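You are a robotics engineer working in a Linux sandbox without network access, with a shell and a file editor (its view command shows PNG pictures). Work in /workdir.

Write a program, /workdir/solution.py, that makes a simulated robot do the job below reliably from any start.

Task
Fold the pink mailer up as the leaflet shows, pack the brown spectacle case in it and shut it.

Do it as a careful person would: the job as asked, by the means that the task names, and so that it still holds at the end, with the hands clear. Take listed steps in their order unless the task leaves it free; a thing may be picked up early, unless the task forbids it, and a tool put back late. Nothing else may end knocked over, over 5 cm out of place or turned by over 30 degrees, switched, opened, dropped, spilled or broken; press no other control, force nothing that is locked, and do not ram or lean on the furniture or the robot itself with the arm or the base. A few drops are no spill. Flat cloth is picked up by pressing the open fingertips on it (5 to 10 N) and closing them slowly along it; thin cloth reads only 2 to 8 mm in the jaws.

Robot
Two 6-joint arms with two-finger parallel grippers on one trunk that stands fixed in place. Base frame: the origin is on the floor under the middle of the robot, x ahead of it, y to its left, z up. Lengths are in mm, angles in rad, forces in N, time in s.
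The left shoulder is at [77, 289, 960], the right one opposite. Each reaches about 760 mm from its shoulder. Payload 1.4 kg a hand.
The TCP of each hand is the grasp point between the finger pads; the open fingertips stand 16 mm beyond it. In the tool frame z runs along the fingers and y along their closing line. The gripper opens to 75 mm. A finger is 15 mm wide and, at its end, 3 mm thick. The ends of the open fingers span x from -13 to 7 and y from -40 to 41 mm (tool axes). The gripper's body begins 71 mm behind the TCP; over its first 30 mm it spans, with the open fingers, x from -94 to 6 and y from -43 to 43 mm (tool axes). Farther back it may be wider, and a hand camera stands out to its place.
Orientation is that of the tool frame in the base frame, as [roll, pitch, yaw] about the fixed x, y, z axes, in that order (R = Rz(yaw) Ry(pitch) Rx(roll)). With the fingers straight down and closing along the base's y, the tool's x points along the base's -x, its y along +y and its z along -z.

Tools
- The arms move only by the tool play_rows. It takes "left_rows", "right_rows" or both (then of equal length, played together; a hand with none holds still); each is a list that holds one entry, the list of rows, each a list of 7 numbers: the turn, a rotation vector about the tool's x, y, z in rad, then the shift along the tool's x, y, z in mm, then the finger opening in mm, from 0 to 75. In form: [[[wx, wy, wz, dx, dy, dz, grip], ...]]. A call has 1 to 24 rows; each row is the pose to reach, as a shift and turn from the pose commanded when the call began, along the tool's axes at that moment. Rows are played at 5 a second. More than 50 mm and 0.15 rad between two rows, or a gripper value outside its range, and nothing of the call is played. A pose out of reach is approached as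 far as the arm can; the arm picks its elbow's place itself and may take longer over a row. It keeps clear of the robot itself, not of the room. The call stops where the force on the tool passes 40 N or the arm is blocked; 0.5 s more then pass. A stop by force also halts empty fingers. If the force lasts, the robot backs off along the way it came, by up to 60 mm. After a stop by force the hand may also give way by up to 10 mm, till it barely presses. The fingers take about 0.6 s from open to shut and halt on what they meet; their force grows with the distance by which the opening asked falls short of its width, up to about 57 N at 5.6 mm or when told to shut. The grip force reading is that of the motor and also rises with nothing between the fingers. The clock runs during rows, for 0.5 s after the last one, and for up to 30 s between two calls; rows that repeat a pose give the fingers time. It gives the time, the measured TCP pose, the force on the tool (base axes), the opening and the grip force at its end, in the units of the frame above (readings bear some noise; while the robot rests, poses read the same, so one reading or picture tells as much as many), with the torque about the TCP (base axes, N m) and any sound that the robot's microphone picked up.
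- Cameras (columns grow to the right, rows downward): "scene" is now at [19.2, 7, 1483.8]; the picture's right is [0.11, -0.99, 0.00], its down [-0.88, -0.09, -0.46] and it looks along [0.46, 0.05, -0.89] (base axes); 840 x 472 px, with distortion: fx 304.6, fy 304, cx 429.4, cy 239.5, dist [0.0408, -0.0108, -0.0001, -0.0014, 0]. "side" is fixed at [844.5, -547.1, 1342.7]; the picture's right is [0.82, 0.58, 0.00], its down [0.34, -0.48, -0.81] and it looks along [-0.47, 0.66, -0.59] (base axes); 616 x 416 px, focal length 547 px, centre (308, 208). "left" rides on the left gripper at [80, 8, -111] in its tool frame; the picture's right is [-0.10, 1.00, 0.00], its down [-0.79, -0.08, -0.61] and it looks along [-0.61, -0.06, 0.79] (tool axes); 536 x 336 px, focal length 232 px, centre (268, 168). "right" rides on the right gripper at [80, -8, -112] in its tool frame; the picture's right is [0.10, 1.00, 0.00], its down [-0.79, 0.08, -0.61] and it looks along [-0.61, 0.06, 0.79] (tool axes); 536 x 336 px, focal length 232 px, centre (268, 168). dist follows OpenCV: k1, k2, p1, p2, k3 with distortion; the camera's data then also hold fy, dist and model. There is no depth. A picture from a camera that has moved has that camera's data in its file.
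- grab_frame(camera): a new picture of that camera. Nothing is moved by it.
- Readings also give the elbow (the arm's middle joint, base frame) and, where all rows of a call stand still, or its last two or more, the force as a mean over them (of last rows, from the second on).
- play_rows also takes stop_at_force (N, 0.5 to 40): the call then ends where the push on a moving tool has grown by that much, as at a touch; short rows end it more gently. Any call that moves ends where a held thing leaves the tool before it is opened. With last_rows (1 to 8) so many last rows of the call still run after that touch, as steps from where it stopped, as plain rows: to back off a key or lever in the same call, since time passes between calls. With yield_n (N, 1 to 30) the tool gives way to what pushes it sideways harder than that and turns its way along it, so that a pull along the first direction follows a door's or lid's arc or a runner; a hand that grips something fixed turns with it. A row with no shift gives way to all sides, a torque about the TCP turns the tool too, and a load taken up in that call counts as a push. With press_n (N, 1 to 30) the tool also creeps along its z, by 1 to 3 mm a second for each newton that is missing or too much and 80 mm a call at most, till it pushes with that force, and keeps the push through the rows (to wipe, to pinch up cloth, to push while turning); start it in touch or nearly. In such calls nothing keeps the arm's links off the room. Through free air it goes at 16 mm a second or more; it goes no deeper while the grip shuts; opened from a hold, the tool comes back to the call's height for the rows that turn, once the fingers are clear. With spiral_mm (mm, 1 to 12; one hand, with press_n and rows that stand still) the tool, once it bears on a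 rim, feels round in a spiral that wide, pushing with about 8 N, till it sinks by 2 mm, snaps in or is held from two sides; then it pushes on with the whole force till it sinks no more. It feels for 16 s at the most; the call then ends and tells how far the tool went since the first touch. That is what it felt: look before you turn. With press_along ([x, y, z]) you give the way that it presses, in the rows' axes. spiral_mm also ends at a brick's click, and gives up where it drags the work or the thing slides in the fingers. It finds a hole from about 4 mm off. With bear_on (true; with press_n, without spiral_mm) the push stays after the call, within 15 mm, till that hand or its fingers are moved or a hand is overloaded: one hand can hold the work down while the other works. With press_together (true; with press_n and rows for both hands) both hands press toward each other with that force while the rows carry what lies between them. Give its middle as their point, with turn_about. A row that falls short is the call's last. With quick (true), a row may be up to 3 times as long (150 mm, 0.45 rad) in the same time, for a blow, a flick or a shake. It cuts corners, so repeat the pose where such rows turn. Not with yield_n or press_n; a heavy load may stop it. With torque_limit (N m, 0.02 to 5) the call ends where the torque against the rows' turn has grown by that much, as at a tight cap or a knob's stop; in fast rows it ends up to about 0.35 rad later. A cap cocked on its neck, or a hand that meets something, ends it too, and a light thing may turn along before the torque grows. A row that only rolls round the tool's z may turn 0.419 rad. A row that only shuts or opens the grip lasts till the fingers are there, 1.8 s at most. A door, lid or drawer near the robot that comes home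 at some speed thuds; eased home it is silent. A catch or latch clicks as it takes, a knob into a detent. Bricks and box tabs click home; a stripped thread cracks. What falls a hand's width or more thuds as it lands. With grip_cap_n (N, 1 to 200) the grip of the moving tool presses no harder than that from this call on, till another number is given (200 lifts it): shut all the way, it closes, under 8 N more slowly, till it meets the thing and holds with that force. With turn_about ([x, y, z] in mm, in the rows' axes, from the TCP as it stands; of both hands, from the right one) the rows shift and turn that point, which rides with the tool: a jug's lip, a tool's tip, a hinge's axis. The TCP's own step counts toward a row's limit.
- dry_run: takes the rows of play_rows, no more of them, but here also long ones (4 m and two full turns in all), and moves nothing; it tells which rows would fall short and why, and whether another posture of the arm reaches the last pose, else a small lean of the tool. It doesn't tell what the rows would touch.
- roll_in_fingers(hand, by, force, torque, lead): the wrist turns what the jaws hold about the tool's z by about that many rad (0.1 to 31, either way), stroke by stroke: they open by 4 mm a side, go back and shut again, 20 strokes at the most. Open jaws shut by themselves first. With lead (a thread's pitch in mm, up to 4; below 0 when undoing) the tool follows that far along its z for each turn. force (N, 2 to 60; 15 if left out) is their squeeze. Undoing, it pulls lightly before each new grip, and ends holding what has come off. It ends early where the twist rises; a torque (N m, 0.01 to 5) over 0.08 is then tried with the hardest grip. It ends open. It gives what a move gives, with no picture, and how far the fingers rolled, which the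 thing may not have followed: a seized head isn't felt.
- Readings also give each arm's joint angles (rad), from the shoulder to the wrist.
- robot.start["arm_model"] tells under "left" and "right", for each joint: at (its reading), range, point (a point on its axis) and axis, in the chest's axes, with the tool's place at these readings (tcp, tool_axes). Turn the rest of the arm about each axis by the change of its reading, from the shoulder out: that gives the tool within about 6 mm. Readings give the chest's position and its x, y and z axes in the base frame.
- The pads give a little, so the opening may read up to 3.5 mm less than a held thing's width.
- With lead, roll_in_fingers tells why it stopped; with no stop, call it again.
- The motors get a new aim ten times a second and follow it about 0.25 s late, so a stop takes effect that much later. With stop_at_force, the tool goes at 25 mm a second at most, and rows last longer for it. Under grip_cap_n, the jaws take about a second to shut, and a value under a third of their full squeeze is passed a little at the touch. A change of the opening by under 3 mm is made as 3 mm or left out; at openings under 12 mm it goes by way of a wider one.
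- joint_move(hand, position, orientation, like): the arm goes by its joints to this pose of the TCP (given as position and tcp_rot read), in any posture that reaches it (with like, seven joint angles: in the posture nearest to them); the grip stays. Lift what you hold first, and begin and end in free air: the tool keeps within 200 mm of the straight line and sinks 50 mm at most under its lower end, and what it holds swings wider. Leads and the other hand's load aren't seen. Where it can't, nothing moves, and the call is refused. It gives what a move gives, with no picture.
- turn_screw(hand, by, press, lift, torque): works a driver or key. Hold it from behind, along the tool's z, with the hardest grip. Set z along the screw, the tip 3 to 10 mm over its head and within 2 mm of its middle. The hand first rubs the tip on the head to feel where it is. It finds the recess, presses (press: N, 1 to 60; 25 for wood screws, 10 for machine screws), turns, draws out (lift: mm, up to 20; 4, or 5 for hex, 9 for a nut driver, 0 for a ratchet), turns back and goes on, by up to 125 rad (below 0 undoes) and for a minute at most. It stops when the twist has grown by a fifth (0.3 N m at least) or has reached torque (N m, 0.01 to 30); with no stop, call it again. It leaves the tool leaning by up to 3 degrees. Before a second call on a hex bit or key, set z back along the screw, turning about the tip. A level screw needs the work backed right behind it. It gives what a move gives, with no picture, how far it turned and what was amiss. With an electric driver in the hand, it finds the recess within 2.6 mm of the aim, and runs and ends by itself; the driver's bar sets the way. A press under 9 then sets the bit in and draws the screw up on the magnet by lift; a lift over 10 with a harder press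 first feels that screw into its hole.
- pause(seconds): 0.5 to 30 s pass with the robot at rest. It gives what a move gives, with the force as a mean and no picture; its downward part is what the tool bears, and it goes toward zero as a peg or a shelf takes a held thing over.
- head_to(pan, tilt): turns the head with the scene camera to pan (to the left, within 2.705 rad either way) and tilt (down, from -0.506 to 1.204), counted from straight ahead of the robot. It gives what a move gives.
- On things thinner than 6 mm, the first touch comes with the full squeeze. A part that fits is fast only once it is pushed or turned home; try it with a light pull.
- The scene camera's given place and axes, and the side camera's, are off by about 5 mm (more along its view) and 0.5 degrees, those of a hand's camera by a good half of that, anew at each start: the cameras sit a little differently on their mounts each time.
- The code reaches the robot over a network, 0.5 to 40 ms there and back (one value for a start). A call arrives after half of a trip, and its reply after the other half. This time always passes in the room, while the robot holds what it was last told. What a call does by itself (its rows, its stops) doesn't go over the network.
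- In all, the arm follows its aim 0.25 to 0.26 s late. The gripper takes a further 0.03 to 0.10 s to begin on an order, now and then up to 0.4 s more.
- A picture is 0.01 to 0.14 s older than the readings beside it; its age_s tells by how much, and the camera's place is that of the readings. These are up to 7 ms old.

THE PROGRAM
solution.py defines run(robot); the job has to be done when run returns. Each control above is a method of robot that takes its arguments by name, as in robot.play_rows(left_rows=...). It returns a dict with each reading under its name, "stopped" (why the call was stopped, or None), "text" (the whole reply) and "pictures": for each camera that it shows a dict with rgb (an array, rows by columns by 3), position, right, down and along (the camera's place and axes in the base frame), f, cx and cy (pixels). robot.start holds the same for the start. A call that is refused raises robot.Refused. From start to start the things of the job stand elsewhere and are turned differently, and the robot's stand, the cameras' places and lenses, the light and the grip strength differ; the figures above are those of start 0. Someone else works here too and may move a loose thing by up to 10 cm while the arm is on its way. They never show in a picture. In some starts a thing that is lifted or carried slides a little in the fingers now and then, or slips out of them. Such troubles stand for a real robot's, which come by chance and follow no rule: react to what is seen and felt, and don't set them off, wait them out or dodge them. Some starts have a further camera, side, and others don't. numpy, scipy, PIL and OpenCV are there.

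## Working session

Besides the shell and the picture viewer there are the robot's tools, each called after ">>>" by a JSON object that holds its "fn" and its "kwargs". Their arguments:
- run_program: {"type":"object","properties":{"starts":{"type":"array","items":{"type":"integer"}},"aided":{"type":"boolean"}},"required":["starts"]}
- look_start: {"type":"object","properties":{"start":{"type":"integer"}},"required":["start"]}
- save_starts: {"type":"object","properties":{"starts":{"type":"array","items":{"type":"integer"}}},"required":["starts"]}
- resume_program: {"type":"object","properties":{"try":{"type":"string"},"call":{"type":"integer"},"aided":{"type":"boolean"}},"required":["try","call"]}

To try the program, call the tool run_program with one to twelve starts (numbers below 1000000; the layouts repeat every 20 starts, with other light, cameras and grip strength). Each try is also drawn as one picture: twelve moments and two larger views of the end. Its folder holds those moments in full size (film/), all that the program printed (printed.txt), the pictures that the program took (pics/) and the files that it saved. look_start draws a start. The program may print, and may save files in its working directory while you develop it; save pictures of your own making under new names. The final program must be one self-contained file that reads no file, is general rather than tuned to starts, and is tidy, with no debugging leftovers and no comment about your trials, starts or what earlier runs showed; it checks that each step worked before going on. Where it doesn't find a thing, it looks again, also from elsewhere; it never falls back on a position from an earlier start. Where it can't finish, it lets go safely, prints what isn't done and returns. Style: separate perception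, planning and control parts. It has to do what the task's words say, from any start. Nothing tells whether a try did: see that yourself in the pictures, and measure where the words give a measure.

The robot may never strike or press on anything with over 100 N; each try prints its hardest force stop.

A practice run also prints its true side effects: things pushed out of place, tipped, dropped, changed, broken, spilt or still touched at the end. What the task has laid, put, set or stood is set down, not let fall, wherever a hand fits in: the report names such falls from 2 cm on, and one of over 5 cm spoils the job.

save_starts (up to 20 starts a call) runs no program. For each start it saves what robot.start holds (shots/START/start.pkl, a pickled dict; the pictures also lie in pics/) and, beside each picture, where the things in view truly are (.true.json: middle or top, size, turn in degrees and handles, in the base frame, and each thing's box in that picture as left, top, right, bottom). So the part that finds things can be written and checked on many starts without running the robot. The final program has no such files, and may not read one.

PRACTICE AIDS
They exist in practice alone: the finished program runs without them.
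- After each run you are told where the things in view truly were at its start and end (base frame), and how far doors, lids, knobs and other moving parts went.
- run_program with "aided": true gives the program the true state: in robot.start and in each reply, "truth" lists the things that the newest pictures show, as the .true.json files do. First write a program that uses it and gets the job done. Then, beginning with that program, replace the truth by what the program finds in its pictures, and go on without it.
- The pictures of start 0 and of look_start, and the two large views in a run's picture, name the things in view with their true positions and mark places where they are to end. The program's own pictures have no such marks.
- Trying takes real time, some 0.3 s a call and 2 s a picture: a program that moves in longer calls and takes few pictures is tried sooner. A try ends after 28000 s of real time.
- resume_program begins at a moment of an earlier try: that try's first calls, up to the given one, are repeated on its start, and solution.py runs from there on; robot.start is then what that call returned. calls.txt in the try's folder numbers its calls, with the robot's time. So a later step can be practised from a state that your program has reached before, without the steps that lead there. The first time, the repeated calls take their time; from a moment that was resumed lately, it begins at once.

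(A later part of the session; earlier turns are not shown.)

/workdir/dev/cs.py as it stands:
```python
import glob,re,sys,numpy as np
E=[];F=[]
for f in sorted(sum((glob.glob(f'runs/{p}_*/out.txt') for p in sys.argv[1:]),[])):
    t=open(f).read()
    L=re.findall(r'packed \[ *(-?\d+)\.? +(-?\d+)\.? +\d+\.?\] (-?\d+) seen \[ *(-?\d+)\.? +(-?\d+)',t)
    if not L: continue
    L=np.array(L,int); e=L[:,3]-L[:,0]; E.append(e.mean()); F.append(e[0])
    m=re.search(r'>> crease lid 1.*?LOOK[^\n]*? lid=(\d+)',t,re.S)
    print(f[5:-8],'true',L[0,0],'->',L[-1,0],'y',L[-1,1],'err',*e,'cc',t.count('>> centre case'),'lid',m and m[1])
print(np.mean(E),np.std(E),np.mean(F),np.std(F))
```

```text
truly, at the end (base frame, mm): pink mailer middle [411.0, -14.0, 741.0], turned -89.0 degrees; brown spectacle case middle [417.0, -13.0, 759.0], turned 92.0 degrees; pink mailer inside top [415.0, -14.0, 743.0], turned -89.0 degrees; leaflet middle [605.0, 357.0, 873.0], turned -40.0 degrees; pink mailer left wall top middle [410.0, 82.0, 792.0], turned to 92.1 degrees (shut 90.0, open 0.0); pink mailer right wall top middle [413.0, -109.0, 793.0], turned to 89.6 degrees (shut 90.0, open 0.0); pink mailer right front ear middle [380.0, -109.0, 766.0], turned to 89.5 degrees (shut 90.0, open 0.0); pink mailer left front ear middle [378.0, 81.0, 766.0], turned to 89.5 degrees (shut 90.0, open 0.0); pink mailer left outer wall middle [410.0, 85.0, 767.0], turned to 89.5 degrees (shut 90.0, open 0.0); pink mailer right outer wall middle [413.0, -112.0, 767.0], turned to 89.4 degrees (shut 90.0, open 0.0); pink mailer left inner wall middle [411.0, 78.0, 767.0], turned to 87.1 degrees (shut 90.0, open 0.0); pink mailer right inner wall middle [412.0, -105.0, 768.0], turned to 89.6 degrees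 (shut 90.0, open 0.0); pink mailer left lid wing middle [410.0, 70.0, 772.0], turned to 102.0 degrees (shut 90.0, open 0.0); pink mailer right lid wing middle [412.0, -98.0, 772.0], turned to 97.6 degrees (shut 90.0, open 0.0); pink mailer left back ear middle [442.0, 82.0, 765.0], turned to 89.5 degrees (shut 90.0, open 0.0); pink mailer right back ear middle [444.0, -108.0, 765.0], turned to 89.5 degrees (shut 90.0, open 0.0)
truly, parts that move: pink mailer left back ear turns from 90 (shut) to 0 (open) degrees: 0 at the start, -17.9 to 159.7 on the way, 89.5 at the end; pink mailer left outer wall turns from 90 (shut) to 0 (open) degrees: -0 at the start, -4.5 to 90.5 on the way, 89.5 at the end; pink mailer left wall top turns from 90 (shut) to 0 (open) degrees: 0 at the start, 0 to 106.5 on the way, 92.1 at the end; pink mailer left inner wall turns from 90 (shut) to 0 (open) degrees: 0 at the start, -3.6 to 107.8 on the way, 87.1 at the end; pink mailer back wall turns from 90 (shut) to 0 (open) degrees: -0 at the start, -0.1 to 142.9 on the way, 91.3 at the end; pink mailer left lid wing turns from 90 (shut) to 0 (open) degrees: 0 at the start, -1.2 to 172 on the way, 102 at the end; pink mailer left front ear turns from 90 (shut) to 0 (open) degrees: -0 at the start, -76.4 to 171.7 on the way, 89.5 at the end; pink mailer lid turns from 90 (shut) to 0 (open) degrees: -0 at the start, -2.6 to 91.1 on the way, 91.1 at the end

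start 95: the program ran to its end; ended at 1244 s after 706 calls; force stops 0; side effects: none; picture: runs/144_start95/film.png
truly, at the start (base frame, mm): pink mailer middle [379.0, 56.0, 741.0], turned -73.0 degrees; brown spectacle case middle [670.0, -82.0, 756.0], turned 114.0 degrees; pink mailer inside top [382.0, 57.0, 743.0], turned -73.0 degrees; pink mailer left front ear middle [266.0, 147.0, 741.0], turned to -0.0 degrees (shut 90.0, open 0.0); pink mailer left outer wall middle [342.0, 175.0, 741.0], turned to -0.0 degrees (shut 90.0, open 0.0); pink mailer front wall middle [301.0, 32.0, 741.0], turned to 0.0 degrees (shut 90.0, open 0.0); pink mailer left wall top middle [333.0, 202.0, 741.0], turned to 0.0 degrees (shut 90.0, open 0.0); pink mailer left inner wall middle [325.0, 229.0, 741.0], turned to 0.0 degrees (shut 90.0, open 0.0); pink mailer left back ear middle [420.0, 194.0, 741.0], turned to 0.0 degrees (shut 90.0, open 0.0); pink mailer back wall middle [457.0, 80.0, 741.0], turned to -0.0 degrees (shut 90.0, open 0.0); pink mailer right front ear middle [337.0, -82.0, 741.0], turned to -0.0 degrees (shut 90.0, open 0.0); pink mailer right outer wall middle [415.0, -62.0, 741.0], turned to -0.0 degrees (shut 90.0, open 0.0); pink mailer left lid wing middle [504.0, 205.0, 741.0], turned to 0.0 degrees (shut 90.0, open 0.0); pink mailer lid middle [534.0, 104.0, 741.0], turned to -0.0 degrees (shut 90.0, open 0.0); pink mailer right back ear middle [491.0, -34.0, 741.0], turned to 0.0 degrees (shut 90.0, open 0.0); pink mailer right wall top middle [424.0, -90.0, 741.0], turned to 0.0 degrees (shut 90.0, open 0.0)
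truly, at the end (base frame, mm): pink mailer middle [379.0, -3.0, 741.0], turned -89.0 degrees; brown spectacle case middle [389.0, -4.0, 759.0], turned -87.0 degrees; pink mailer inside top [383.0, -2.0, 743.0], turned -89.0 degrees; pink mailer left wall top middle [377.0, 93.0, 792.0], turned to 92.3 degrees (shut 90.0, open 0.0); pink mailer right wall top middle [381.0, -98.0, 793.0], turned to 89.8 degrees (shut 90.0, open 0.0); pink mailer left front ear middle [345.0, 92.0, 766.0], turned to 89.5 degrees (shut 90.0, open 0.0); pink mailer right front ear middle [349.0, -98.0, 766.0], turned to 89.5 degrees (shut 90.0, open 0.0); pink mailer left outer wall middle [377.0, 96.0, 767.0], turned to 89.5 degrees (shut 90.0, open 0.0); pink mailer right outer wall middle [381.0, -101.0, 767.0], turned to 89.4 degrees (shut 90.0, open 0.0); pink mailer left inner wall middle [377.0, 89.0, 767.0], turned to 86.9 degrees (shut 90.0, open 0.0); pink mailer left lid wing middle [377.0, 82.0, 772.0], turned to 97.7 degrees (shut 90.0, open 0.0); pink mailer right inner wall middle [381.0, -94.0, 768.0], turned to 89.4 degrees (shut 90.0, open 0.0); pink mailer right lid wing middle [380.0, -87.0, 772.0], turned to 96.6 degrees (shut 90.0, open 0.0); pink mailer left back ear middle [408.0, 93.0, 765.0], turned to 89.5 degrees (shut 90.0, open 0.0); pink mailer right back ear middle [412.0, -97.0, 765.0], turned to 89.5 degrees (shut 90.0, open 0.0); leaflet middle [632.0, 334.0, 873.0], turned -51.0 degrees
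truly, parts that move: pink mailer left front ear turns from 90 (shut) to 0 (open) degrees: -0 at the start, -75.9 to 172 on the way, 89.5 at the end; pink mailer left outer wall turns from 90 (shut) to 0 (open) degrees: -0 at the start, -1.5 to 90.7 on the way, 89.5 at the end; pink mailer front wall turns from 90 (shut) to 0 (open) degrees: 0 at the start, 0 to 160.2 on the way, 89.1 at the end; pink mailer left wall top turns from 90 (shut) to 0 (open) degrees: 0 at the start, -0.2 to 99.2 on the way, 92.3 at the end; pink mailer left inner wall turns from 90 (shut) to 0 (open) degrees: 0 at the start, -0.1 to 105.8 on the way, 86.9 at the end; pink mailer left back ear turns from 90 (shut) to 0 (open) degrees: 0 at the start, -22.8 to 156.2 on the way, 89.5 at the end; pink mailer back wall turns from 90 (shut) to 0 (open) degrees: -0 at the start, -0.2 to 144.8 on the way, 91.3 at the end; pink mailer right front ear turns from 90 (shut) to 0 (open) degrees: -0 at the start, -75.9 to 153.8 on the way, 89.5 at the end
```

```bash
cd /workdir; cp -r src dev/bak144; ./odd 144 | cut -c1-220; python3 dev/cs.py 144; grep -H "force\b" runs/144_*/out.txt | cut -c1-250 | head
```

```text
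=== 144_start78
 calibrated [8, 8] 0.82
 !! t91 ["right hand out of reach, : row 1 (row 1: the arm can't take that pose from this posture; short by 0.0 mm and 0.052 
1@64 422,-50,-58 [0 0 0]
5@137 lift front wall 1 440,-26,-67 [2 10 13] front=24
 !! t918 ["right hand out of reach, : row 1 (row 1: the arm can't take that pose from this posture; short by 0.0 mm and 0.052
    packed [-5 11 19] 2 seen [-4 10 3]
 !! t941 ["right hand out of reach, : row 1 (row 1: the arm can't take that pose from this posture; short by 0.0 mm and 0.07 
20@540 centre case 1 423,-23,-68 [0 0 2]
    packed [-3 9 19] 3 seen [-2 8 3]
 !! t982 ["right hand out of reach, : row 1 (row 1: the arm can't take that pose from this posture; short by 0.0 mm and 0.07 
22@565 centre case 2 392,4,-88 [-1 0 -6]
    packed [0 14 19] 3 seen [-1 13 2]
=== 144_start80
 calibrated [8, 8] 1.34
1@62 412,38,-78 [0 0 2]
    packed [7 7 19] 1 seen [6 6 0]
19@519 centre case 1 422,-8,-72 [-2 1 -6]
    packed [5 7 19] 2 seen [5 5 1]
20@531 centre case 2 413,-12,-75 [-2 1 -9]
    packed [3 7 19] 3 seen [2 6 2]
=== 144_start83
 calibrated [7, 8] 0.82
1@63 275,101,-38 [0 3 1] ERR LI+8 LFE+11
 !! t199 ['stopped in row 1 (left hand): the force on the tool passed its limit at 51 N (the readings are from after the stop
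 lift_side_flap: stopped in row 1 (left hand): the force on the tool passed its limit at 51 N (the readings are from after th
4@120 lift side flap left 1 445,-33,-68 [1 25 11] LI=21
9@238 raise front wall 1 453,-23,-70 [0 0 0] front=35
10@267 raise front wall 2 453,-23,-70 [0 0 0] front=88 LFE=-37 RFE=-37
    packed [2 6 19] 2 seen [2 4 1]
=== 144_start85
 calibrated [8, 8] 0.96
1@61 360,111,-59 [0 2 1]
 !! t881 ["right hand out of reach, : row 1 (row 1: the arm can't take that pose from this posture; short by 0.0 mm and 0.052
    packed [-6 8 19] 4 seen [-4 8 4]
 !! t903 ["right hand out of reach, : row 1 (row 1: the arm can't take that pose from this posture; short by 0.0 mm and 0.07 
19@525 centre case 1 425,60,-72 [0 0 0]
    packed [-2 9 19] 2 seen [0 9 2]
 !! t944 ["right hand out of reach, : row 1 (row 1: the arm can't take that pose from this posture; short by 0.0 mm and 0.07 
21@550 centre case 2 410,43,-84 [0 0 0]
    packed [0 11 19] 3 seen [-1 11 1]
=== 144_start87
 calibrated [8, 8] 0.84
1@69 412,5,-12 [0 0 -1]
    packed [1 7 19] 1 seen [2 4 1]
=== 144_start88
 calibrated [8, 8] 0.87
1@75 392,89,-22 [0 2 0]
 !! t451 ['stopped in row 1 (left hand): the force on the tool passed its limit at 40 N (the readings are from after the stop
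 raise_front_wall: stopped in row 1 (left hand): the force on the tool passed its limit at 40 N (the readings are from after 
9@247 raise front wall 1 451,23,-63 [6 -3 20] front=77 back=76 LFE=-10 RFE=-10 ERR RFE+8
14@381 square walls 1 428,7,-69 [1 -2 0] front=77 back=79 RO=19
15@399 square walls 2 425,6,-69 [0 0 -3]
16@417 square walls 3 424,6,-68 [0 0 -2]
    packed [3 7 19] 1 seen [1 5 1]
=== 144_start90
 calibrated [8, 6] 1.0
 !! t89 ["right hand out of reach, : row 1 (row 1: the arm can't take that pose from this posture; short by 0.0 mm and 0.07 r
1@65 357,75,1 [0 2 -1]
5@138 lift side flap left 1 435,-25,-67 [0 2 1] LI=14
6@154 lift side flap left 2 434,-24,-67 [0 -1 -1] LI=26
 !! t1002 ["right hand out of reach, : row 1 (row 1: the arm can't take that pose from this posture; short by 0.0 mm and 0.07
    packed [-4 16 19] 1 seen [-3 15 1]
 !! t1027 ["right hand out of reach, : row 1 (row 1: the arm can't take that pose from this posture; short by 0.0 mm and 0.05
22@578 centre case 1 445,-21,-64 [1 2 4]
    packed [-1 8 19] 3 seen [-1 6 1]
=== 144_start91
 calibrated [8, 8] 0.84
1@63 356,90,-28 [0 1 0]
5@130 lift side flap right 1 429,-5,-69 [-1 -4 -1]
6@143 lift side flap right 2 427,-2,-70 [-1 -3 -1]
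7@160 lift side flap right 3 425,3,-71 [-1 -6 0] RI=20
    packed [-1 7 19] 1 seen [0 5 0]
=== 144_start92
 calibrated [8, 8] 0.89
1@62 408,112,-17 [0 1 0]
    packed [1 6 19] 2 seen [0 5 2]
=== 144_start93
 calibrated [7, 7] 0.89
1@62 278,150,-53 [0 1 1]
    packed [6 7 19] 2 seen [7 5 2]
21@551 centre case 1 417,-32,-72 [-1 0 -4]
    packed [3 5 19] 1 seen [3 4 1]
22@563 centre case 2 412,-34,-73 [-1 1 -5]
    packed [2 6 19] 2 seen [2 3 2]
=== 144_start94
 calibrated [8, 8] 0.93
1@62 316,33,-54 [0 2 1]
    packed [5 7 19] 2 seen [7 4 1]
19@530 centre case 1 426,-13,-73 [-1 0 -3]
    packed [2 7 19] 2 seen [5 5 2]
20@542 centre case 2 423,-14,-73 [-1 1 -3]
    packed [1 7 19] 1 seen [4 5 0]
21@554 centre case 3 422,-15,-74 [0 0 -2]
    packed [-1 7 19] 1 seen [2 5 1]
=== 144_start95
 calibrated [8, 8] 0.93
1@74 384,60,-72 [0 1 1]
3@107 lift side flap left 1 421,-6,-71 [0 -4 -1]
4@124 lift side flap left 2 423,-9,-70 [0 3 0] LI=19
    packed [1 6 19] 3 seen [1 5 1]
144_start78 true -5 -> 0 y 15 err 1 1 -2 -1 -3 -2 -2 -3 cc 2 lid 41
144_start80 true 7 -> 2 y 9 err -1 0 -1 -1 -1 -1 0 -2 cc 2 lid 38
144_start83 true 2 -> 1 y 3 err 0 -1 -2 -2 -2 -3 cc 0 lid 40
144_start85 true -6 -> -1 y 9 err 2 2 -1 -1 0 -1 0 1 cc 2 lid 40
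144_start87 true 1 -> 2 y 5 err 1 0 0 -1 -2 -2 cc 0 lid 41
144_start88 true 3 -> 1 y 6 err -2 0 -1 -1 -1 -1 cc 0 lid 40
144_start90 true -4 -> -2 y 6 err 1 0 -2 -2 -2 -1 -1 cc 1 lid 41
144_start91 true -1 -> 0 y 4 err 1 -1 0 -2 -2 -2 cc 0 lid 40
144_start92 true 1 -> -1 y 5 err -1 -1 -1 -2 -1 -1 cc 0 lid 39
144_start93 true 6 -> 1 y 7 err 1 0 0 -1 -2 -1 -1 -1 cc 2 lid 38
144_start94 true 5 -> -1 y 4 err 2 3 3 3 2 1 1 2 1 cc 3 lid 39
144_start95 true 1 -> 1 y 7 err 0 0 -2 -1 -2 -3 cc 0 lid 40
-0.7048611111111112 0.9357944877495641 0.4166666666666667 1.1873172373979173
runs/144_start83/out.txt:  !! t199 ['stopped in row 1 (left hand): the force on the tool passed its limit at 51 N (the readings are from after the stop); the commanded pose is now the measured one']
runs/144_start83/out.txt:lift_side_flap: stopped in row 1 (left hand): the force on the tool passed its limit at 51 N (the readings are from after the stop); the commanded pose is now the measured one
runs/144_start88/out.txt:  !! t451 ['stopped in row 1 (left hand): the force on the tool passed its limit at 40 N (the readings are from after the stop); the commanded pose is now the measured one']
runs/144_start88/out.txt:raise_front_wall: stopped in row 1 (left hand): the force on the tool passed its limit at 40 N (the readings are from after the stop); the commanded pose is now the measured one
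```

```bash
cd /workdir; for d in runs/144_*; do grep LOOK $d/out.txt | tail -1 | grep -o "lid=[0-9]* tuck=[0-9]*\|[LR]W=[0-9]*" | tr '\n' ' '; tail -1 $d/out.txt | cut -c1-60; done; ./step 144_start83 'lift side flap left 1' 220; ./step 144_start88 'raise front wall 1' 220; ./step 144_start83 'raise front wall 1' 200
```

```text
lid=91 tuck=88 LW=97 RW=97 LOOK30 call 716 t1235 at 382,9,-91 moved [0 0 0] vs [0 0 0] 
lid=91 tuck=88 LW=98 RW=98 LOOK29 call 693 t1197 at 402,-0,-87 moved [0 0 0] vs [0 0 1]
lid=91 tuck=88 LW=97 RW=98 LOOK30 call 741 t1281 at 406,-0,-90 moved [0 0 0] vs [0 1 1]
lid=91 tuck=88 LW=98 RW=98 LOOK29 call 701 t1198 at 417,45,-84 moved [0 0 0] vs [0 1 1]
lid=91 tuck=88 LW=98 RW=98 LOOK28 call 692 t1206 at 399,4,-90 moved [0 -1 0] vs [1 0 0]
lid=91 tuck=88 LW=98 RW=97 LOOK31 call 753 t1319 at 408,15,-86 moved [0 0 0] vs [0 1 -1
lid=91 tuck=88 LW=97 RW=98 LOOK31 call 740 t1303 at 391,3,-90 moved [0 0 0] vs [1 0 1] 
lid=91 tuck=88 LW=97 RW=98 LOOK31 call 728 t1272 at 416,13,-86 moved [0 0 0] vs [1 0 3]
lid=91 tuck=88 LW=98 RW=98 LOOK28 call 690 t1215 at 401,19,-90 moved [0 0 0] vs [0 0 0]
lid=91 tuck=88 LW=98 RW=98 LOOK31 call 725 t1262 at 383,-3,-89 moved [0 0 0] vs [0 0 -1
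lid=91 tuck=88 LW=102 RW=98 LOOK30 call 716 t1243 at 411,-3,-87 moved [0 0 0] vs [-1 2 3
lid=91 tuck=88 LW=98 RW=97 LOOK29 call 705 t1239 at 384,1,-88 moved [0 0 0] vs [0 1 0] 
>> lift side flap left 1
up      l tip [-175 -2 16] err [-8 2 -11] rot 1 f [-14 -5 24] w42/16N box [0 -3 -2] LI=50
  !! t199 ['stopped in row 1 (left hand): the force on the tool passed its limit at 51 N (the readings are from after the stop); ']
lift_side_flap: stopped in row 1 (left hand): the force on the tool passed its limit at 51 N (the readings are from after the stop); 
  ~~ box [1, 26, 12] call 117 look | Bench.look(self); state(self, f"s{TRUTH['n']:02d}", quiet=True)
LOOK4 call 120 t206 at 445,-33,-68 moved [1 25 11] vs [0 3 1] 0.94 LI=21 cpu6 ERR 
>> raise front wall 1
  .r [62 -105 12] err [0 1 -2] F3+0 box [0 0 -1] front=19
  .r [63 -98 24] err [1 4 -1] F2+0 box [0 0 -1] front=35
  .r [63 -96 31] err [1 0 -3] F3+1 box [0 0 -1] front=41
  .r [63 -90 37] err [1 -3 -6] F3+2 box [0 0 -1] front=49
  ~~ box [1, 3, 4] call 230 raise_front_wall | bench.drive(right=ways, left=braced(hold[-1], ways))
  .r [57 -75 37] err [-1 2 0] F5+1 box [2 1 2] back=77 front=64
  .r [59 -66 40] err [0 3 1] F6+1 box [2 1 2] front=78
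  .r [60 -58 40] err [1 2 0] F7+0 box [2 1 2] front=90
  .r [62 -50 39] err [3 2 0] F8-0 box [2 1 2] front=103
  .r [63 -47 29] err [3 -2 -7] F8-1 box [2 1 2] front=114
  .r [61 -39 24] err [2 -2 -8] F9-1 box [2 1 2] front=132
  .r [60 -38 20] err [0 -6 -7] F10-2 box [2 1 2] LFE=-5 front=138 RFE=-5
  .r [61 -36 18] err [1 -8 -5] F10-2 box [2 1 2] LFE=-14 front=142 RFE=-14
  .r [59 -36 16] err [0 -10 -2] F11-1 box [2 1 2] LFE=-24 front=146 RFE=-24
  !! t451 ['stopped in row 1 (left hand): the force on the tool passed its limit at 40 N (the readings are from after the stop); ']
  ~~ box [4, -5, 18] call 239 raise_front_wall | bench.drive(right=ways, left=braced(hold[-1], ways))
raise_front_wall: stopped in row 1 (left hand): the force on the tool passed its limit at 40 N (the readings are from after the stop); 
LOOK9 call 247 t461 at 451,23,-63 moved [6 -3 20] vs [-1 2 0] 0.89 front=77 back=76 LI=20 LFE=-10 LBE=-4 RI=21 RFE=-10 RBE=-4 cpu10 ERR RFE+8
>> raise front wall 1
  .r [63 -103 14] err [-2 1 -1] F3+0 box [0 -2 -2] front=20
  .r [64 -98 25] err [-2 2 0] F2-0 box [0 -2 -2] front=34
  .r [64 -95 32] err [-1 -1 -2] F3+0 box [0 -2 -2] front=41
  .r [64 -91 37] err [-2 -6 -5] F3+2 box [0 -2 -2] front=46
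  .r [56 -70 40] err [-7 2 4] F5+1 box [1 -2 -2] front=71
  .r [61 -46 55] err [-3 18 16] F6-3 box [1 -2 -2] front=92
  .r [67 -41 51] err [3 14 11] F7-6 box [1 -2 -2] front=46
  .r [65 -50 35] err [1 -3 -4] F8-6 box [1 -2 -2] 
  .r [66 -39 33] err [2 1 -3] F8-6 box [1 -2 -2] 
  .r [67 -34 24] err [3 -2 -8] F9-7 box [1 -2 -2] 
  .r [66 -32 16] err [2 -5 -11] F10-8 box [1 -2 -2] front=44
  .r [66 -29 13] err [2 -5 -10] F10-10 box [1 -2 -2] front=42
  .r [66 -25 10] err [2 -4 -9] F11-11 box [1 -2 -2] front=40
  .r [65 -22 8] err [1 -3 -6] F11-11 box [1 -2 -2] front=39
  .r [65 -20 6] err [1 -2 -5] F12-12 box [1 -2 -2] front=38
  .r [65 -20 6] err [1 -2 -5] F12-12 box [1 -2 -2] 
end     r tip [62 -15 14] err [1 -2 -5] rot 1 f [0 -1 0] w20/0N box [1 -2 -2] LBE=-6 lid=1 back=80 RBE=-6 front=38
LOOK9 call 238 t442 at 453,-23,-70 moved [0 0 0] vs [-1 2 1] 0.91 front=35 back=80 LI=20 LBE=-6 RI=21 RBE=-6 cpu3 ERR 
```

```bash
cd /workdir; ./step 144_start80 'centre case 1' 220;./step 144_start80 'centre case 2' 220; ./step 144_start93 'centre case 1' 220; ./step 144_start78 'centre case 1' 220;  ./step 144_start78 'pack case 1' 220; ./step 144_start91 'lift side flap right 1' 200; ./step 144_start91 'lift side flap right 2' 200
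```

```text
>> centre case 1
  ~~ box [-2, 2, -6] call 513 centre_case | seat_case(bench, seat_way(Way(inverse(bench.case) @ held.tool)))
down    r tip [19 0 15] err [4 -2 1] rot 1 f [1 0 9] w56/26N box [-1 0 -5] 
LOOK19 call 519 t908 at 422,-8,-72 moved [-2 1 -6] vs [0 0 1] 0.85 front=88 back=90 LO=89 LT=91 LI=88 LFE=90 LBE=90 RO=89 RT=88 RI=91 RFE=90 RBE=90 cpu2 ERR 
>> centre case 2
  ~~ box [-2, 0, -8] call 525 centre_case | seat_case(bench, seat_way(Way(inverse(bench.case) @ held.tool)))
down    r tip [16 -3 15] err [2 -5 0] rot 1 f [0 -3 6] w56/26N box [-1 -1 -7] 
LOOK20 call 531 t929 at 413,-12,-75 moved [-2 1 -9] vs [0 0 1] 0.83 front=88 back=90 LO=89 LT=91 LI=88 LFE=90 LBE=90 RO=89 RT=88 RI=91 RFE=90 RBE=90 cpu2 ERR 
>> centre case 1
down    r tip [18 1 18] err [2 -2 4] rot 1 f [2 -2 12] w54/29N box [0 -1 -2] 
LOOK21 call 551 t974 at 417,-32,-72 moved [-1 0 -4] vs [-1 0 1] 0.86 front=88 back=90 LO=89 LT=91 LI=88 LFE=90 LBE=90 RO=90 RT=91 RI=89 RFE=90 RBE=90 cpu2 ERR 
>> centre case 1
down    r tip [14 9 25] err [0 -3 0] rot 1 f [1 -1 8] w54/27N box [0 0 2] 
  !! t941 ["right hand out of reach, approached as far as the arm can: row 1 (row 1: the arm can't take that pose from this posture; short by 0.0 mm and 0.07 rad)"]
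LOOK20 call 540 t948 at 423,-23,-68 moved [0 0 2] vs [1 0 2] 0.81 front=89 back=89 LO=89 LT=92 LI=87 LFE=90 LBE=90 RO=89 RT=89 RI=90 RFE=90 RBE=90 cpu2 ERR 
>> pack case 1
case [630 -280] 1 [639.0, -250.0, 756.0] 4.0
over    r tip [245 9 19] err [-2 -5 -7] rot 1 f [0 2 -2] w52/30N box [0 0 -1] 
over    r tip [236 -9 105] err [-1 -3 -4] rot 1 f [0 1 -2] w52/30N box [0 0 -1] 
over    r tip [21 -11 104] err [-1 -5 -4] rot 1 f [1 -2 -1] w52/30N box [0 0 -1] 
down    r tip [25 1 11] err [2 -3 2] rot 1 f [0 0 9] w52/30N box [0 1 -3] 
  !! t918 ["right hand out of reach, approached as far as the arm can: row 1 (row 1: the arm can't take that pose from this posture; short by 0.0 mm and 0.052 rad)"]
LOOK19 call 526 t925 at 421,-23,-69 moved [0 0 -3] vs [0 0 1] 0.81 front=88 back=90 LO=89 LT=92 LI=87 LFE=90 LBE=90 RO=89 RT=89 RI=90 RFE=90 RBE=90 cpu2 ERR 
>> lift side flap right 1
up      r tip [166 -10 -1] err [-6 -3 -8] rot 1 f [-2 1 17] w20/0N box [0 0 -3] LI=17
LOOK5 call 130 t231 at 429,-5,-69 moved [-1 -4 -1] vs [0 1 2] 0.95 LI=17 cpu3 ERR 
>> lift side flap right 2
up      r tip [169 -9 0] err [-2 -2 -6] rot 1 f [-1 2 18] w30/0N box [0 0 -2] 
LOOK6 call 143 t262 at 427,-2,-70 moved [-1 -3 -1] vs [1 1 2] 0.95 LI=17 cpu3 ERR 
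```

```bash
cd /workdir; grep -ho "passed its limit at [0-9]* N" runs/1[2-4]*/out.txt | sort | uniq -c; cd src; cat mkclean; ./mkclean; cd ..; wc solution.py; grep -n "print(\|TRUTH\|rep(\|open(" solution.py; python3 -m pyflakes solution.py 2>&1 | head; sed -n 1,60p solution.py
```

```text
      6 passed its limit at 40 N
      2 passed its limit at 51 N
#!/usr/bin/env python3
import glob,re,py_compile
s=''.join(open(f).read() for f in sorted(glob.glob('/workdir/src/p[1-9]_*.py')))
s=re.sub(r'\n    def on_(step|reply)\(.*\n','',s)
s='\n'.join(l for l in s.split('\n') if not re.match(r"\s*(rep\(|print\('|self\.on_(step|reply))",l))
s=re.sub(r'\n+(# -----)',r'\n\n\n\1',s); s=re.sub(r'\n{4,}','\n\n\n',s).rstrip()+'\n'
assert not re.search(r'TRUTH|\brep\(|\bzs\(',s)
open('/workdir/solution.py','w').write(s); py_compile.compile('/workdir/solution.py',doraise=True); print(len(s.split('\n')),'lines')
2516 lines
  2515  13969 114751 solution.py
194:def is_open(angles):
1887:                if is_tray(self.angles) and is_open(self.angles):
1948:            print(f"{step.__name__}: {trouble}")
2475:    if is_open(bench.angles):
2512:        print("The case is packed and the mailer is shut.")
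2515:        print(f"The job isn't done: {trouble}.")
python3.13: No module named pyflakes
"""Fold a roll-end mailer, pack a spectacle case in it and shut it, with two arms.

Lengths are in mm, forces in N; angles are in degrees, but for the joints (rad).
The mailer's frame has its origin on the table under the middle of the base,
x toward the mailer's right, y toward its lid and z up.
"""
import re
from collections import Counter
from itertools import product

import cv2
import numpy as np
from scipy.ndimage import binary_fill_holes, distance_transform_edt, map_coordinates
from scipy.optimize import least_squares
from scipy.spatial.transform import Rotation


# ------------------------------------------------------------------ maths

X, Y, Z = np.eye(3)


def unit(v):
    v = np.asarray(v, float)
    return v / np.linalg.norm(v)


def cos(degrees):
    return np.cos(np.radians(degrees))


def sin(degrees):
    return np.sin(np.radians(degrees))


def rotation(vector):
    """The matrix of a rotation vector in rad."""
    return cv2.Rodrigues(np.asarray(vector, float))[0]


def turn(axis, degrees):
    return rotation(np.asarray(axis) * np.radians(degrees))


def rotation_vector(matrix):
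    return Rotation.from_matrix(matrix).as_rotvec()


def pose(matrix, position):
    result = np.eye(4)
    result[:3, :3], result[:3, 3] = matrix, position
    return result


def inverse(frame):
    return pose(frame[:3, :3].T, -frame[:3, :3].T @ frame[:3, 3])


def apply(frame, points):
    return np.asarray(points, float) @ frame[:3, :3].T + frame[:3, 3]
```

>>> {"fn": "run_program", "kwargs": {"starts": [96,97,98,99,101,102,104,106,109,100]}}

```text
start 96: the program ran to its end; ended at 1266 s after 735 calls; force stops 0; side effects: none; picture: runs/145_start96/film.png
truly, at the start (base frame, mm): pink mailer middle [252.0, 124.0, 741.0], turned -47.0 degrees; brown spectacle case middle [535.0, 34.0, 756.0], turned -141.0 degrees; pink mailer inside top [255.0, 127.0, 743.0], turned -47.0 degrees; pink mailer left lid wing middle [300.0, 313.0, 741.0], turned to 0.0 degrees (shut 90.0, open 0.0); pink mailer lid middle [371.0, 235.0, 741.0], turned to -0.0 degrees (shut 90.0, open 0.0); pink mailer tuck flap middle [427.0, 287.0, 741.0], turned to -0.0 degrees (shut 90.0, open 0.0); pink mailer left back ear middle [230.0, 267.0, 741.0], turned to 0.0 degrees (shut 90.0, open 0.0); pink mailer back wall middle [312.0, 180.0, 741.0], turned to -0.0 degrees (shut 90.0, open 0.0); leaflet middle [576.0, 379.0, 873.0], turned -47.0 degrees; pink mailer right lid wing middle [444.0, 159.0, 741.0], turned to 0.0 degrees (shut 90.0, open 0.0); pink mailer left outer wall middle [167.0, 215.0, 741.0], turned to -0.0 degrees (shut 90.0, open 0.0); pink mailer left wall top middle [148.0, 236.0, 741.0], turned to 0.0 degrees (shut 90.0, open 0.0); pink mailer left inner wall middle [129.0, 257.0, 741.0], turned to 0.0 degrees (shut 90.0, open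 0.0); pink mailer right back ear middle [392.0, 92.0, 741.0], turned to 0.0 degrees (shut 90.0, open 0.0); pink mailer left front ear middle [111.0, 157.0, 741.0], turned to -0.0 degrees (shut 90.0, open 0.0); pink mailer right outer wall middle [336.0, 34.0, 741.0], turned to -0.0 degrees (shut 90.0, open 0.0)
truly, at the end (base frame, mm): pink mailer middle [393.0, 6.0, 741.0], turned -90.0 degrees; brown spectacle case middle [398.0, 4.0, 759.0], turned -88.0 degrees; pink mailer inside top [397.0, 6.0, 743.0], turned -90.0 degrees; leaflet middle [576.0, 379.0, 873.0], turned -47.0 degrees; pink mailer right wall top middle [392.0, -90.0, 793.0], turned to 89.2 degrees (shut 90.0, open 0.0); pink mailer left wall top middle [394.0, 101.0, 792.0], turned to 92.5 degrees (shut 90.0, open 0.0); pink mailer left front ear middle [361.0, 101.0, 766.0], turned to 89.5 degrees (shut 90.0, open 0.0); pink mailer right front ear middle [360.0, -89.0, 766.0], turned to 89.5 degrees (shut 90.0, open 0.0); pink mailer right outer wall middle [392.0, -93.0, 767.0], turned to 89.4 degrees (shut 90.0, open 0.0); pink mailer left outer wall middle [394.0, 104.0, 767.0], turned to 89.5 degrees (shut 90.0, open 0.0); pink mailer right inner wall middle [392.0, -86.0, 768.0], turned to 90.0 degrees (shut 90.0, open 0.0); pink mailer left inner wall middle [394.0, 97.0, 767.0], turned to 86.7 degrees (shut 90.0, open 0.0); pink mailer left lid wing middle [393.0, 90.0, 772.0], turned to 97.3 degrees (shut 90.0, open 0.0); pink mailer right lid wing middle [392.0, -79.0, 772.0], turned to 97.8 degrees (shut 90.0, open 0.0); pink mailer right back ear middle [423.0, -90.0, 765.0], turned to 89.5 degrees (shut 90.0, open 0.0); pink mailer left back ear middle [425.0, 100.0, 765.0],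 turned to 89.5 degrees (shut 90.0, open 0.0)
truly, parts that move: pink mailer left lid wing turns from 90 (shut) to 0 (open) degrees: 0 at the start, -0.7 to 172 on the way, 97.3 at the end; pink mailer lid turns from 90 (shut) to 0 (open) degrees: -0 at the start, -4.6 to 91.1 on the way, 91.1 at the end; pink mailer tuck flap turns from 90 (shut) to 0 (open) degrees: -0 at the start, -0 to 130.4 on the way, 88.4 at the end; pink mailer left back ear turns from 90 (shut) to 0 (open) degrees: 0 at the start, -21.3 to 158.4 on the way, 89.5 at the end; pink mailer back wall turns from 90 (shut) to 0 (open) degrees: -0 at the start, -0.1 to 144.2 on the way, 91.3 at the end; pink mailer right lid wing turns from 90 (shut) to 0 (open) degrees: 0 at the start, 0 to 172 on the way, 97.8 at the end; pink mailer left outer wall turns from 90 (shut) to 0 (open) degrees: -0 at the start, -7.2 to 90.5 on the way, 89.5 at the end; pink mailer left wall top turns from 90 (shut) to 0 (open) degrees: 0 at the start, -0.7 to 96.4 on the way, 92.5 at the end
The case is packed and the mailer is shut.

start 97: the program ran to its end; ended at 1218 s after 693 calls; force stops 0; side effects: none; picture: runs/145_start97/film.png
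truly, at the start (base frame, mm): pink mailer middle [371.0, 5.0, 741.0], turned -69.0 degrees; brown spectacle case middle [553.0, -136.0, 756.0], turned 60.0 degrees; pink mailer inside top [375.0, 7.0, 743.0], turned -69.0 degrees; pink mailer left wall top middle [317.0, 148.0, 741.0], turned to 0.0 degrees (shut 90.0, open 0.0); pink mailer left outer wall middle [327.0, 121.0, 741.0], turned to -0.0 degrees (shut 90.0, open 0.0); pink mailer left back ear middle [404.0, 146.0, 741.0], turned to 0.0 degrees (shut 90.0, open 0.0); pink mailer left inner wall middle [306.0, 174.0, 741.0], turned to 0.0 degrees (shut 90.0, open 0.0); pink mailer right front ear middle [339.0, -135.0, 741.0], turned to -0.0 degrees (shut 90.0, open 0.0); pink mailer right wall top middle [426.0, -137.0, 741.0], turned to 0.0 degrees (shut 90.0, open 0.0); pink mailer right inner wall middle [436.0, -164.0, 741.0], turned to 0.0 degrees (shut 90.0, open 0.0); pink mailer right outer wall middle [416.0, -110.0, 741.0], turned to -0.0 degrees (shut 90.0, open 0.0); pink mailer left front ear middle [253.0, 88.0, 741.0], turned to -0.0 degrees (shut 90.0, open 0.0); pink mailer left lid wing middle [487.0, 162.0, 741.0], turned to 0.0 degrees (shut 90.0, open 0.0); pink mailer back wall middle [448.0, 35.0, 741.0], turned to -0.0 degrees (shut 90.0, open 0.0); pink mailer front wall middle [295.0, -24.0, 741.0], turned to 0.0 degrees (shut 90.0, open 0.0); pink mailer right back ear middle [489.0, -77.0, 741.0], turned to 0.0 degrees (shut 90.0, open 0.0)
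truly, at the end (base frame, mm): pink mailer middle [395.0, 14.0, 741.0], turned -86.0 degrees; brown spectacle case middle [409.0, 17.0, 759.0], turned 96.0 degrees; pink mailer inside top [399.0, 14.0, 743.0], turned -86.0 degrees; pink mailer left wall top middle [388.0, 109.0, 792.0], turned to 90.6 degrees (shut 90.0, open 0.0); pink mailer right wall top middle [403.0, -81.0, 793.0], turned to 89.5 degrees (shut 90.0, open 0.0); pink mailer right front ear middle [371.0, -84.0, 766.0], turned to 89.5 degrees (shut 90.0, open 0.0); pink mailer left front ear middle [356.0, 106.0, 766.0], turned to 89.5 degrees (shut 90.0, open 0.0); pink mailer left outer wall middle [388.0, 112.0, 767.0], turned to 89.4 degrees (shut 90.0, open 0.0); pink mailer right outer wall middle [403.0, -85.0, 767.0], turned to 89.4 degrees (shut 90.0, open 0.0); pink mailer left inner wall middle [388.0, 105.0, 767.0], turned to 88.6 degrees (shut 90.0, open 0.0); pink mailer right inner wall middle [402.0, -77.0, 768.0], turned to 89.7 degrees (shut 90.0, open 0.0); pink mailer left lid wing middle [388.0, 98.0, 772.0], turned to 97.7 degrees (shut 90.0, open 0.0); pink mailer right lid wing middle [402.0, -71.0, 772.0], turned to 97.1 degrees (shut 90.0, open 0.0); pink mailer left back ear middle [419.0, 111.0, 765.0], turned to 89.5 degrees (shut 90.0, open 0.0); pink mailer right back ear middle [434.0, -79.0, 765.0], turned to 89.5 degrees (shut 90.0, open 0.0); leaflet middle [637.0, 326.0, 873.0], turned -38.0 degrees
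truly, parts that move: pink mailer left wall top turns from 90 (shut) to 0 (open) degrees: 0 at the start, -0.1 to 99.1 on the way, 90.6 at the end; pink mailer left outer wall turns from 90 (shut) to 0 (open) degrees: -0 at the start, -2.6 to 90.5 on the way, 89.4 at the end; pink mailer left back ear turns from 90 (shut) to 0 (open) degrees: 0 at the start, -17.1 to 156.6 on the way, 89.5 at the end; pink mailer left inner wall turns from 90 (shut) to 0 (open) degrees: 0 at the start, 0 to 104.1 on the way, 88.6 at the end; pink mailer right front ear turns from 90 (shut) to 0 (open) degrees: -0 at the start, -73.6 to 153.1 on the way, 89.5 at the end; pink mailer right wall top turns from 90 (shut) to 0 (open) degrees: 0 at the start, -0.1 to 98.1 on the way, 89.5 at the end; pink mailer right inner wall turns from 90 (shut) to 0 (open) degrees: 0 at the start, -1 to 114.3 on the way, 89.7 at the end; pink mailer right outer wall turns from 90 (shut) to 0 (open) degrees: -0 at the start, -0.1 to 90.8 on the way, 89.4 at the end
pack_case: the case isn't in the jaws
The case is packed and the mailer is shut.

start 98: the program ran to its end; ended at 146 s after 80 calls; force stops 0; side effects: none; picture: runs/145_start98/film.png
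truly, at the start (base frame, mm): pink mailer middle [421.0, -32.0, 741.0], turned -55.0 degrees; brown spectacle case middle [726.0, -75.0, 756.0], turned 23.0 degrees; pink mailer inside top [424.0, -30.0, 743.0], turned -55.0 degrees; pink mailer left wall top middle [333.0, 93.0, 741.0], turned to 0.0 degrees (shut 90.0, open 0.0); pink mailer left inner wall middle [317.0, 117.0, 741.0], turned to 0.0 degrees (shut 90.0, open 0.0); pink mailer left outer wall middle [350.0, 70.0, 741.0], turned to -0.0 degrees (shut 90.0, open 0.0); pink mailer right front ear middle [423.0, -176.0, 741.0], turned to -0.0 degrees (shut 90.0, open 0.0); pink mailer left front ear middle [286.0, 20.0, 741.0], turned to -0.0 degrees (shut 90.0, open 0.0); pink mailer front wall middle [354.0, -79.0, 741.0], turned to -0.0 degrees (shut 90.0, open 0.0); pink mailer left back ear middle [419.0, 112.0, 741.0], turned to 0.0 degrees (shut 90.0, open 0.0); pink mailer right outer wall middle [492.0, -134.0, 741.0], turned to -0.0 degrees (shut 90.0, open 0.0); pink mailer right wall top middle [509.0, -157.0, 741.0], turned to 0.0 degrees (shut 90.0, open 0.0); pink mailer right inner wall middle [525.0, -180.0, 741.0], turned to 0.0 degrees (shut 90.0, open 0.0); pink mailer back wall middle [488.0, 15.0, 741.0], turned to -0.0 degrees (shut 90.0, open 0.0); pink mailer left lid wing middle [495.0, 148.0, 741.0], turned to 0.0 degrees (shut 90.0, open 0.0); pink mailer right back ear middle [556.0, -84.0, 741.0], turned to 0.0 degrees (shut 90.0, open 0.0)
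truly, at the end (base frame, mm): pink mailer middle [421.0, -32.0, 741.0], turned -55.0 degrees; brown spectacle case middle [798.0, -63.0, 756.0], turned 23.0 degrees; pink mailer inside top [424.0, -30.0, 743.0], turned -55.0 degrees; pink mailer right back ear middle [556.0, -84.0, 741.0], turned to 0.0 degrees (shut 90.0, open 0.0); pink mailer right wall top middle [509.0, -157.0, 741.0], turned to 0.0 degrees (shut 90.0, open 0.0); pink mailer right inner wall middle [525.0, -180.0, 741.0], turned to 0.0 degrees (shut 90.0, open 0.0); pink mailer right outer wall middle [492.0, -134.0, 741.0], turned to -0.0 degrees (shut 90.0, open 0.0); pink mailer right lid wing middle [616.0, -24.0, 741.0], turned to 0.0 degrees (shut 90.0, open 0.0); pink mailer back wall middle [488.0, 15.0, 741.0], turned to -0.0 degrees (shut 90.0, open 0.0); pink mailer right front ear middle [423.0, -176.0, 741.0], turned to -0.0 degrees (shut 90.0, open 0.0); pink mailer lid middle [554.0, 61.0, 741.0], turned to -0.0 degrees (shut 90.0, open 0.0); pink mailer tuck flap middle [617.0, 105.0, 741.0], turned to -0.0 degrees (shut 90.0, open 0.0); pink mailer front wall middle [354.0, -79.0, 741.0], turned to -0.0 degrees (shut 90.0, open 0.0); pink mailer left inner wall middle [317.0, 117.0, 741.0], turned to 0.0 degrees (shut 90.0, open 0.0); pink mailer left lid wing middle [495.0, 148.0, 741.0], turned to 0.0 degrees (shut 90.0, open 0.0); pink mailer left back ear middle [419.0, 112.0, 741.0], turned to 0.0 degrees (shut 90.0, open 0.0)
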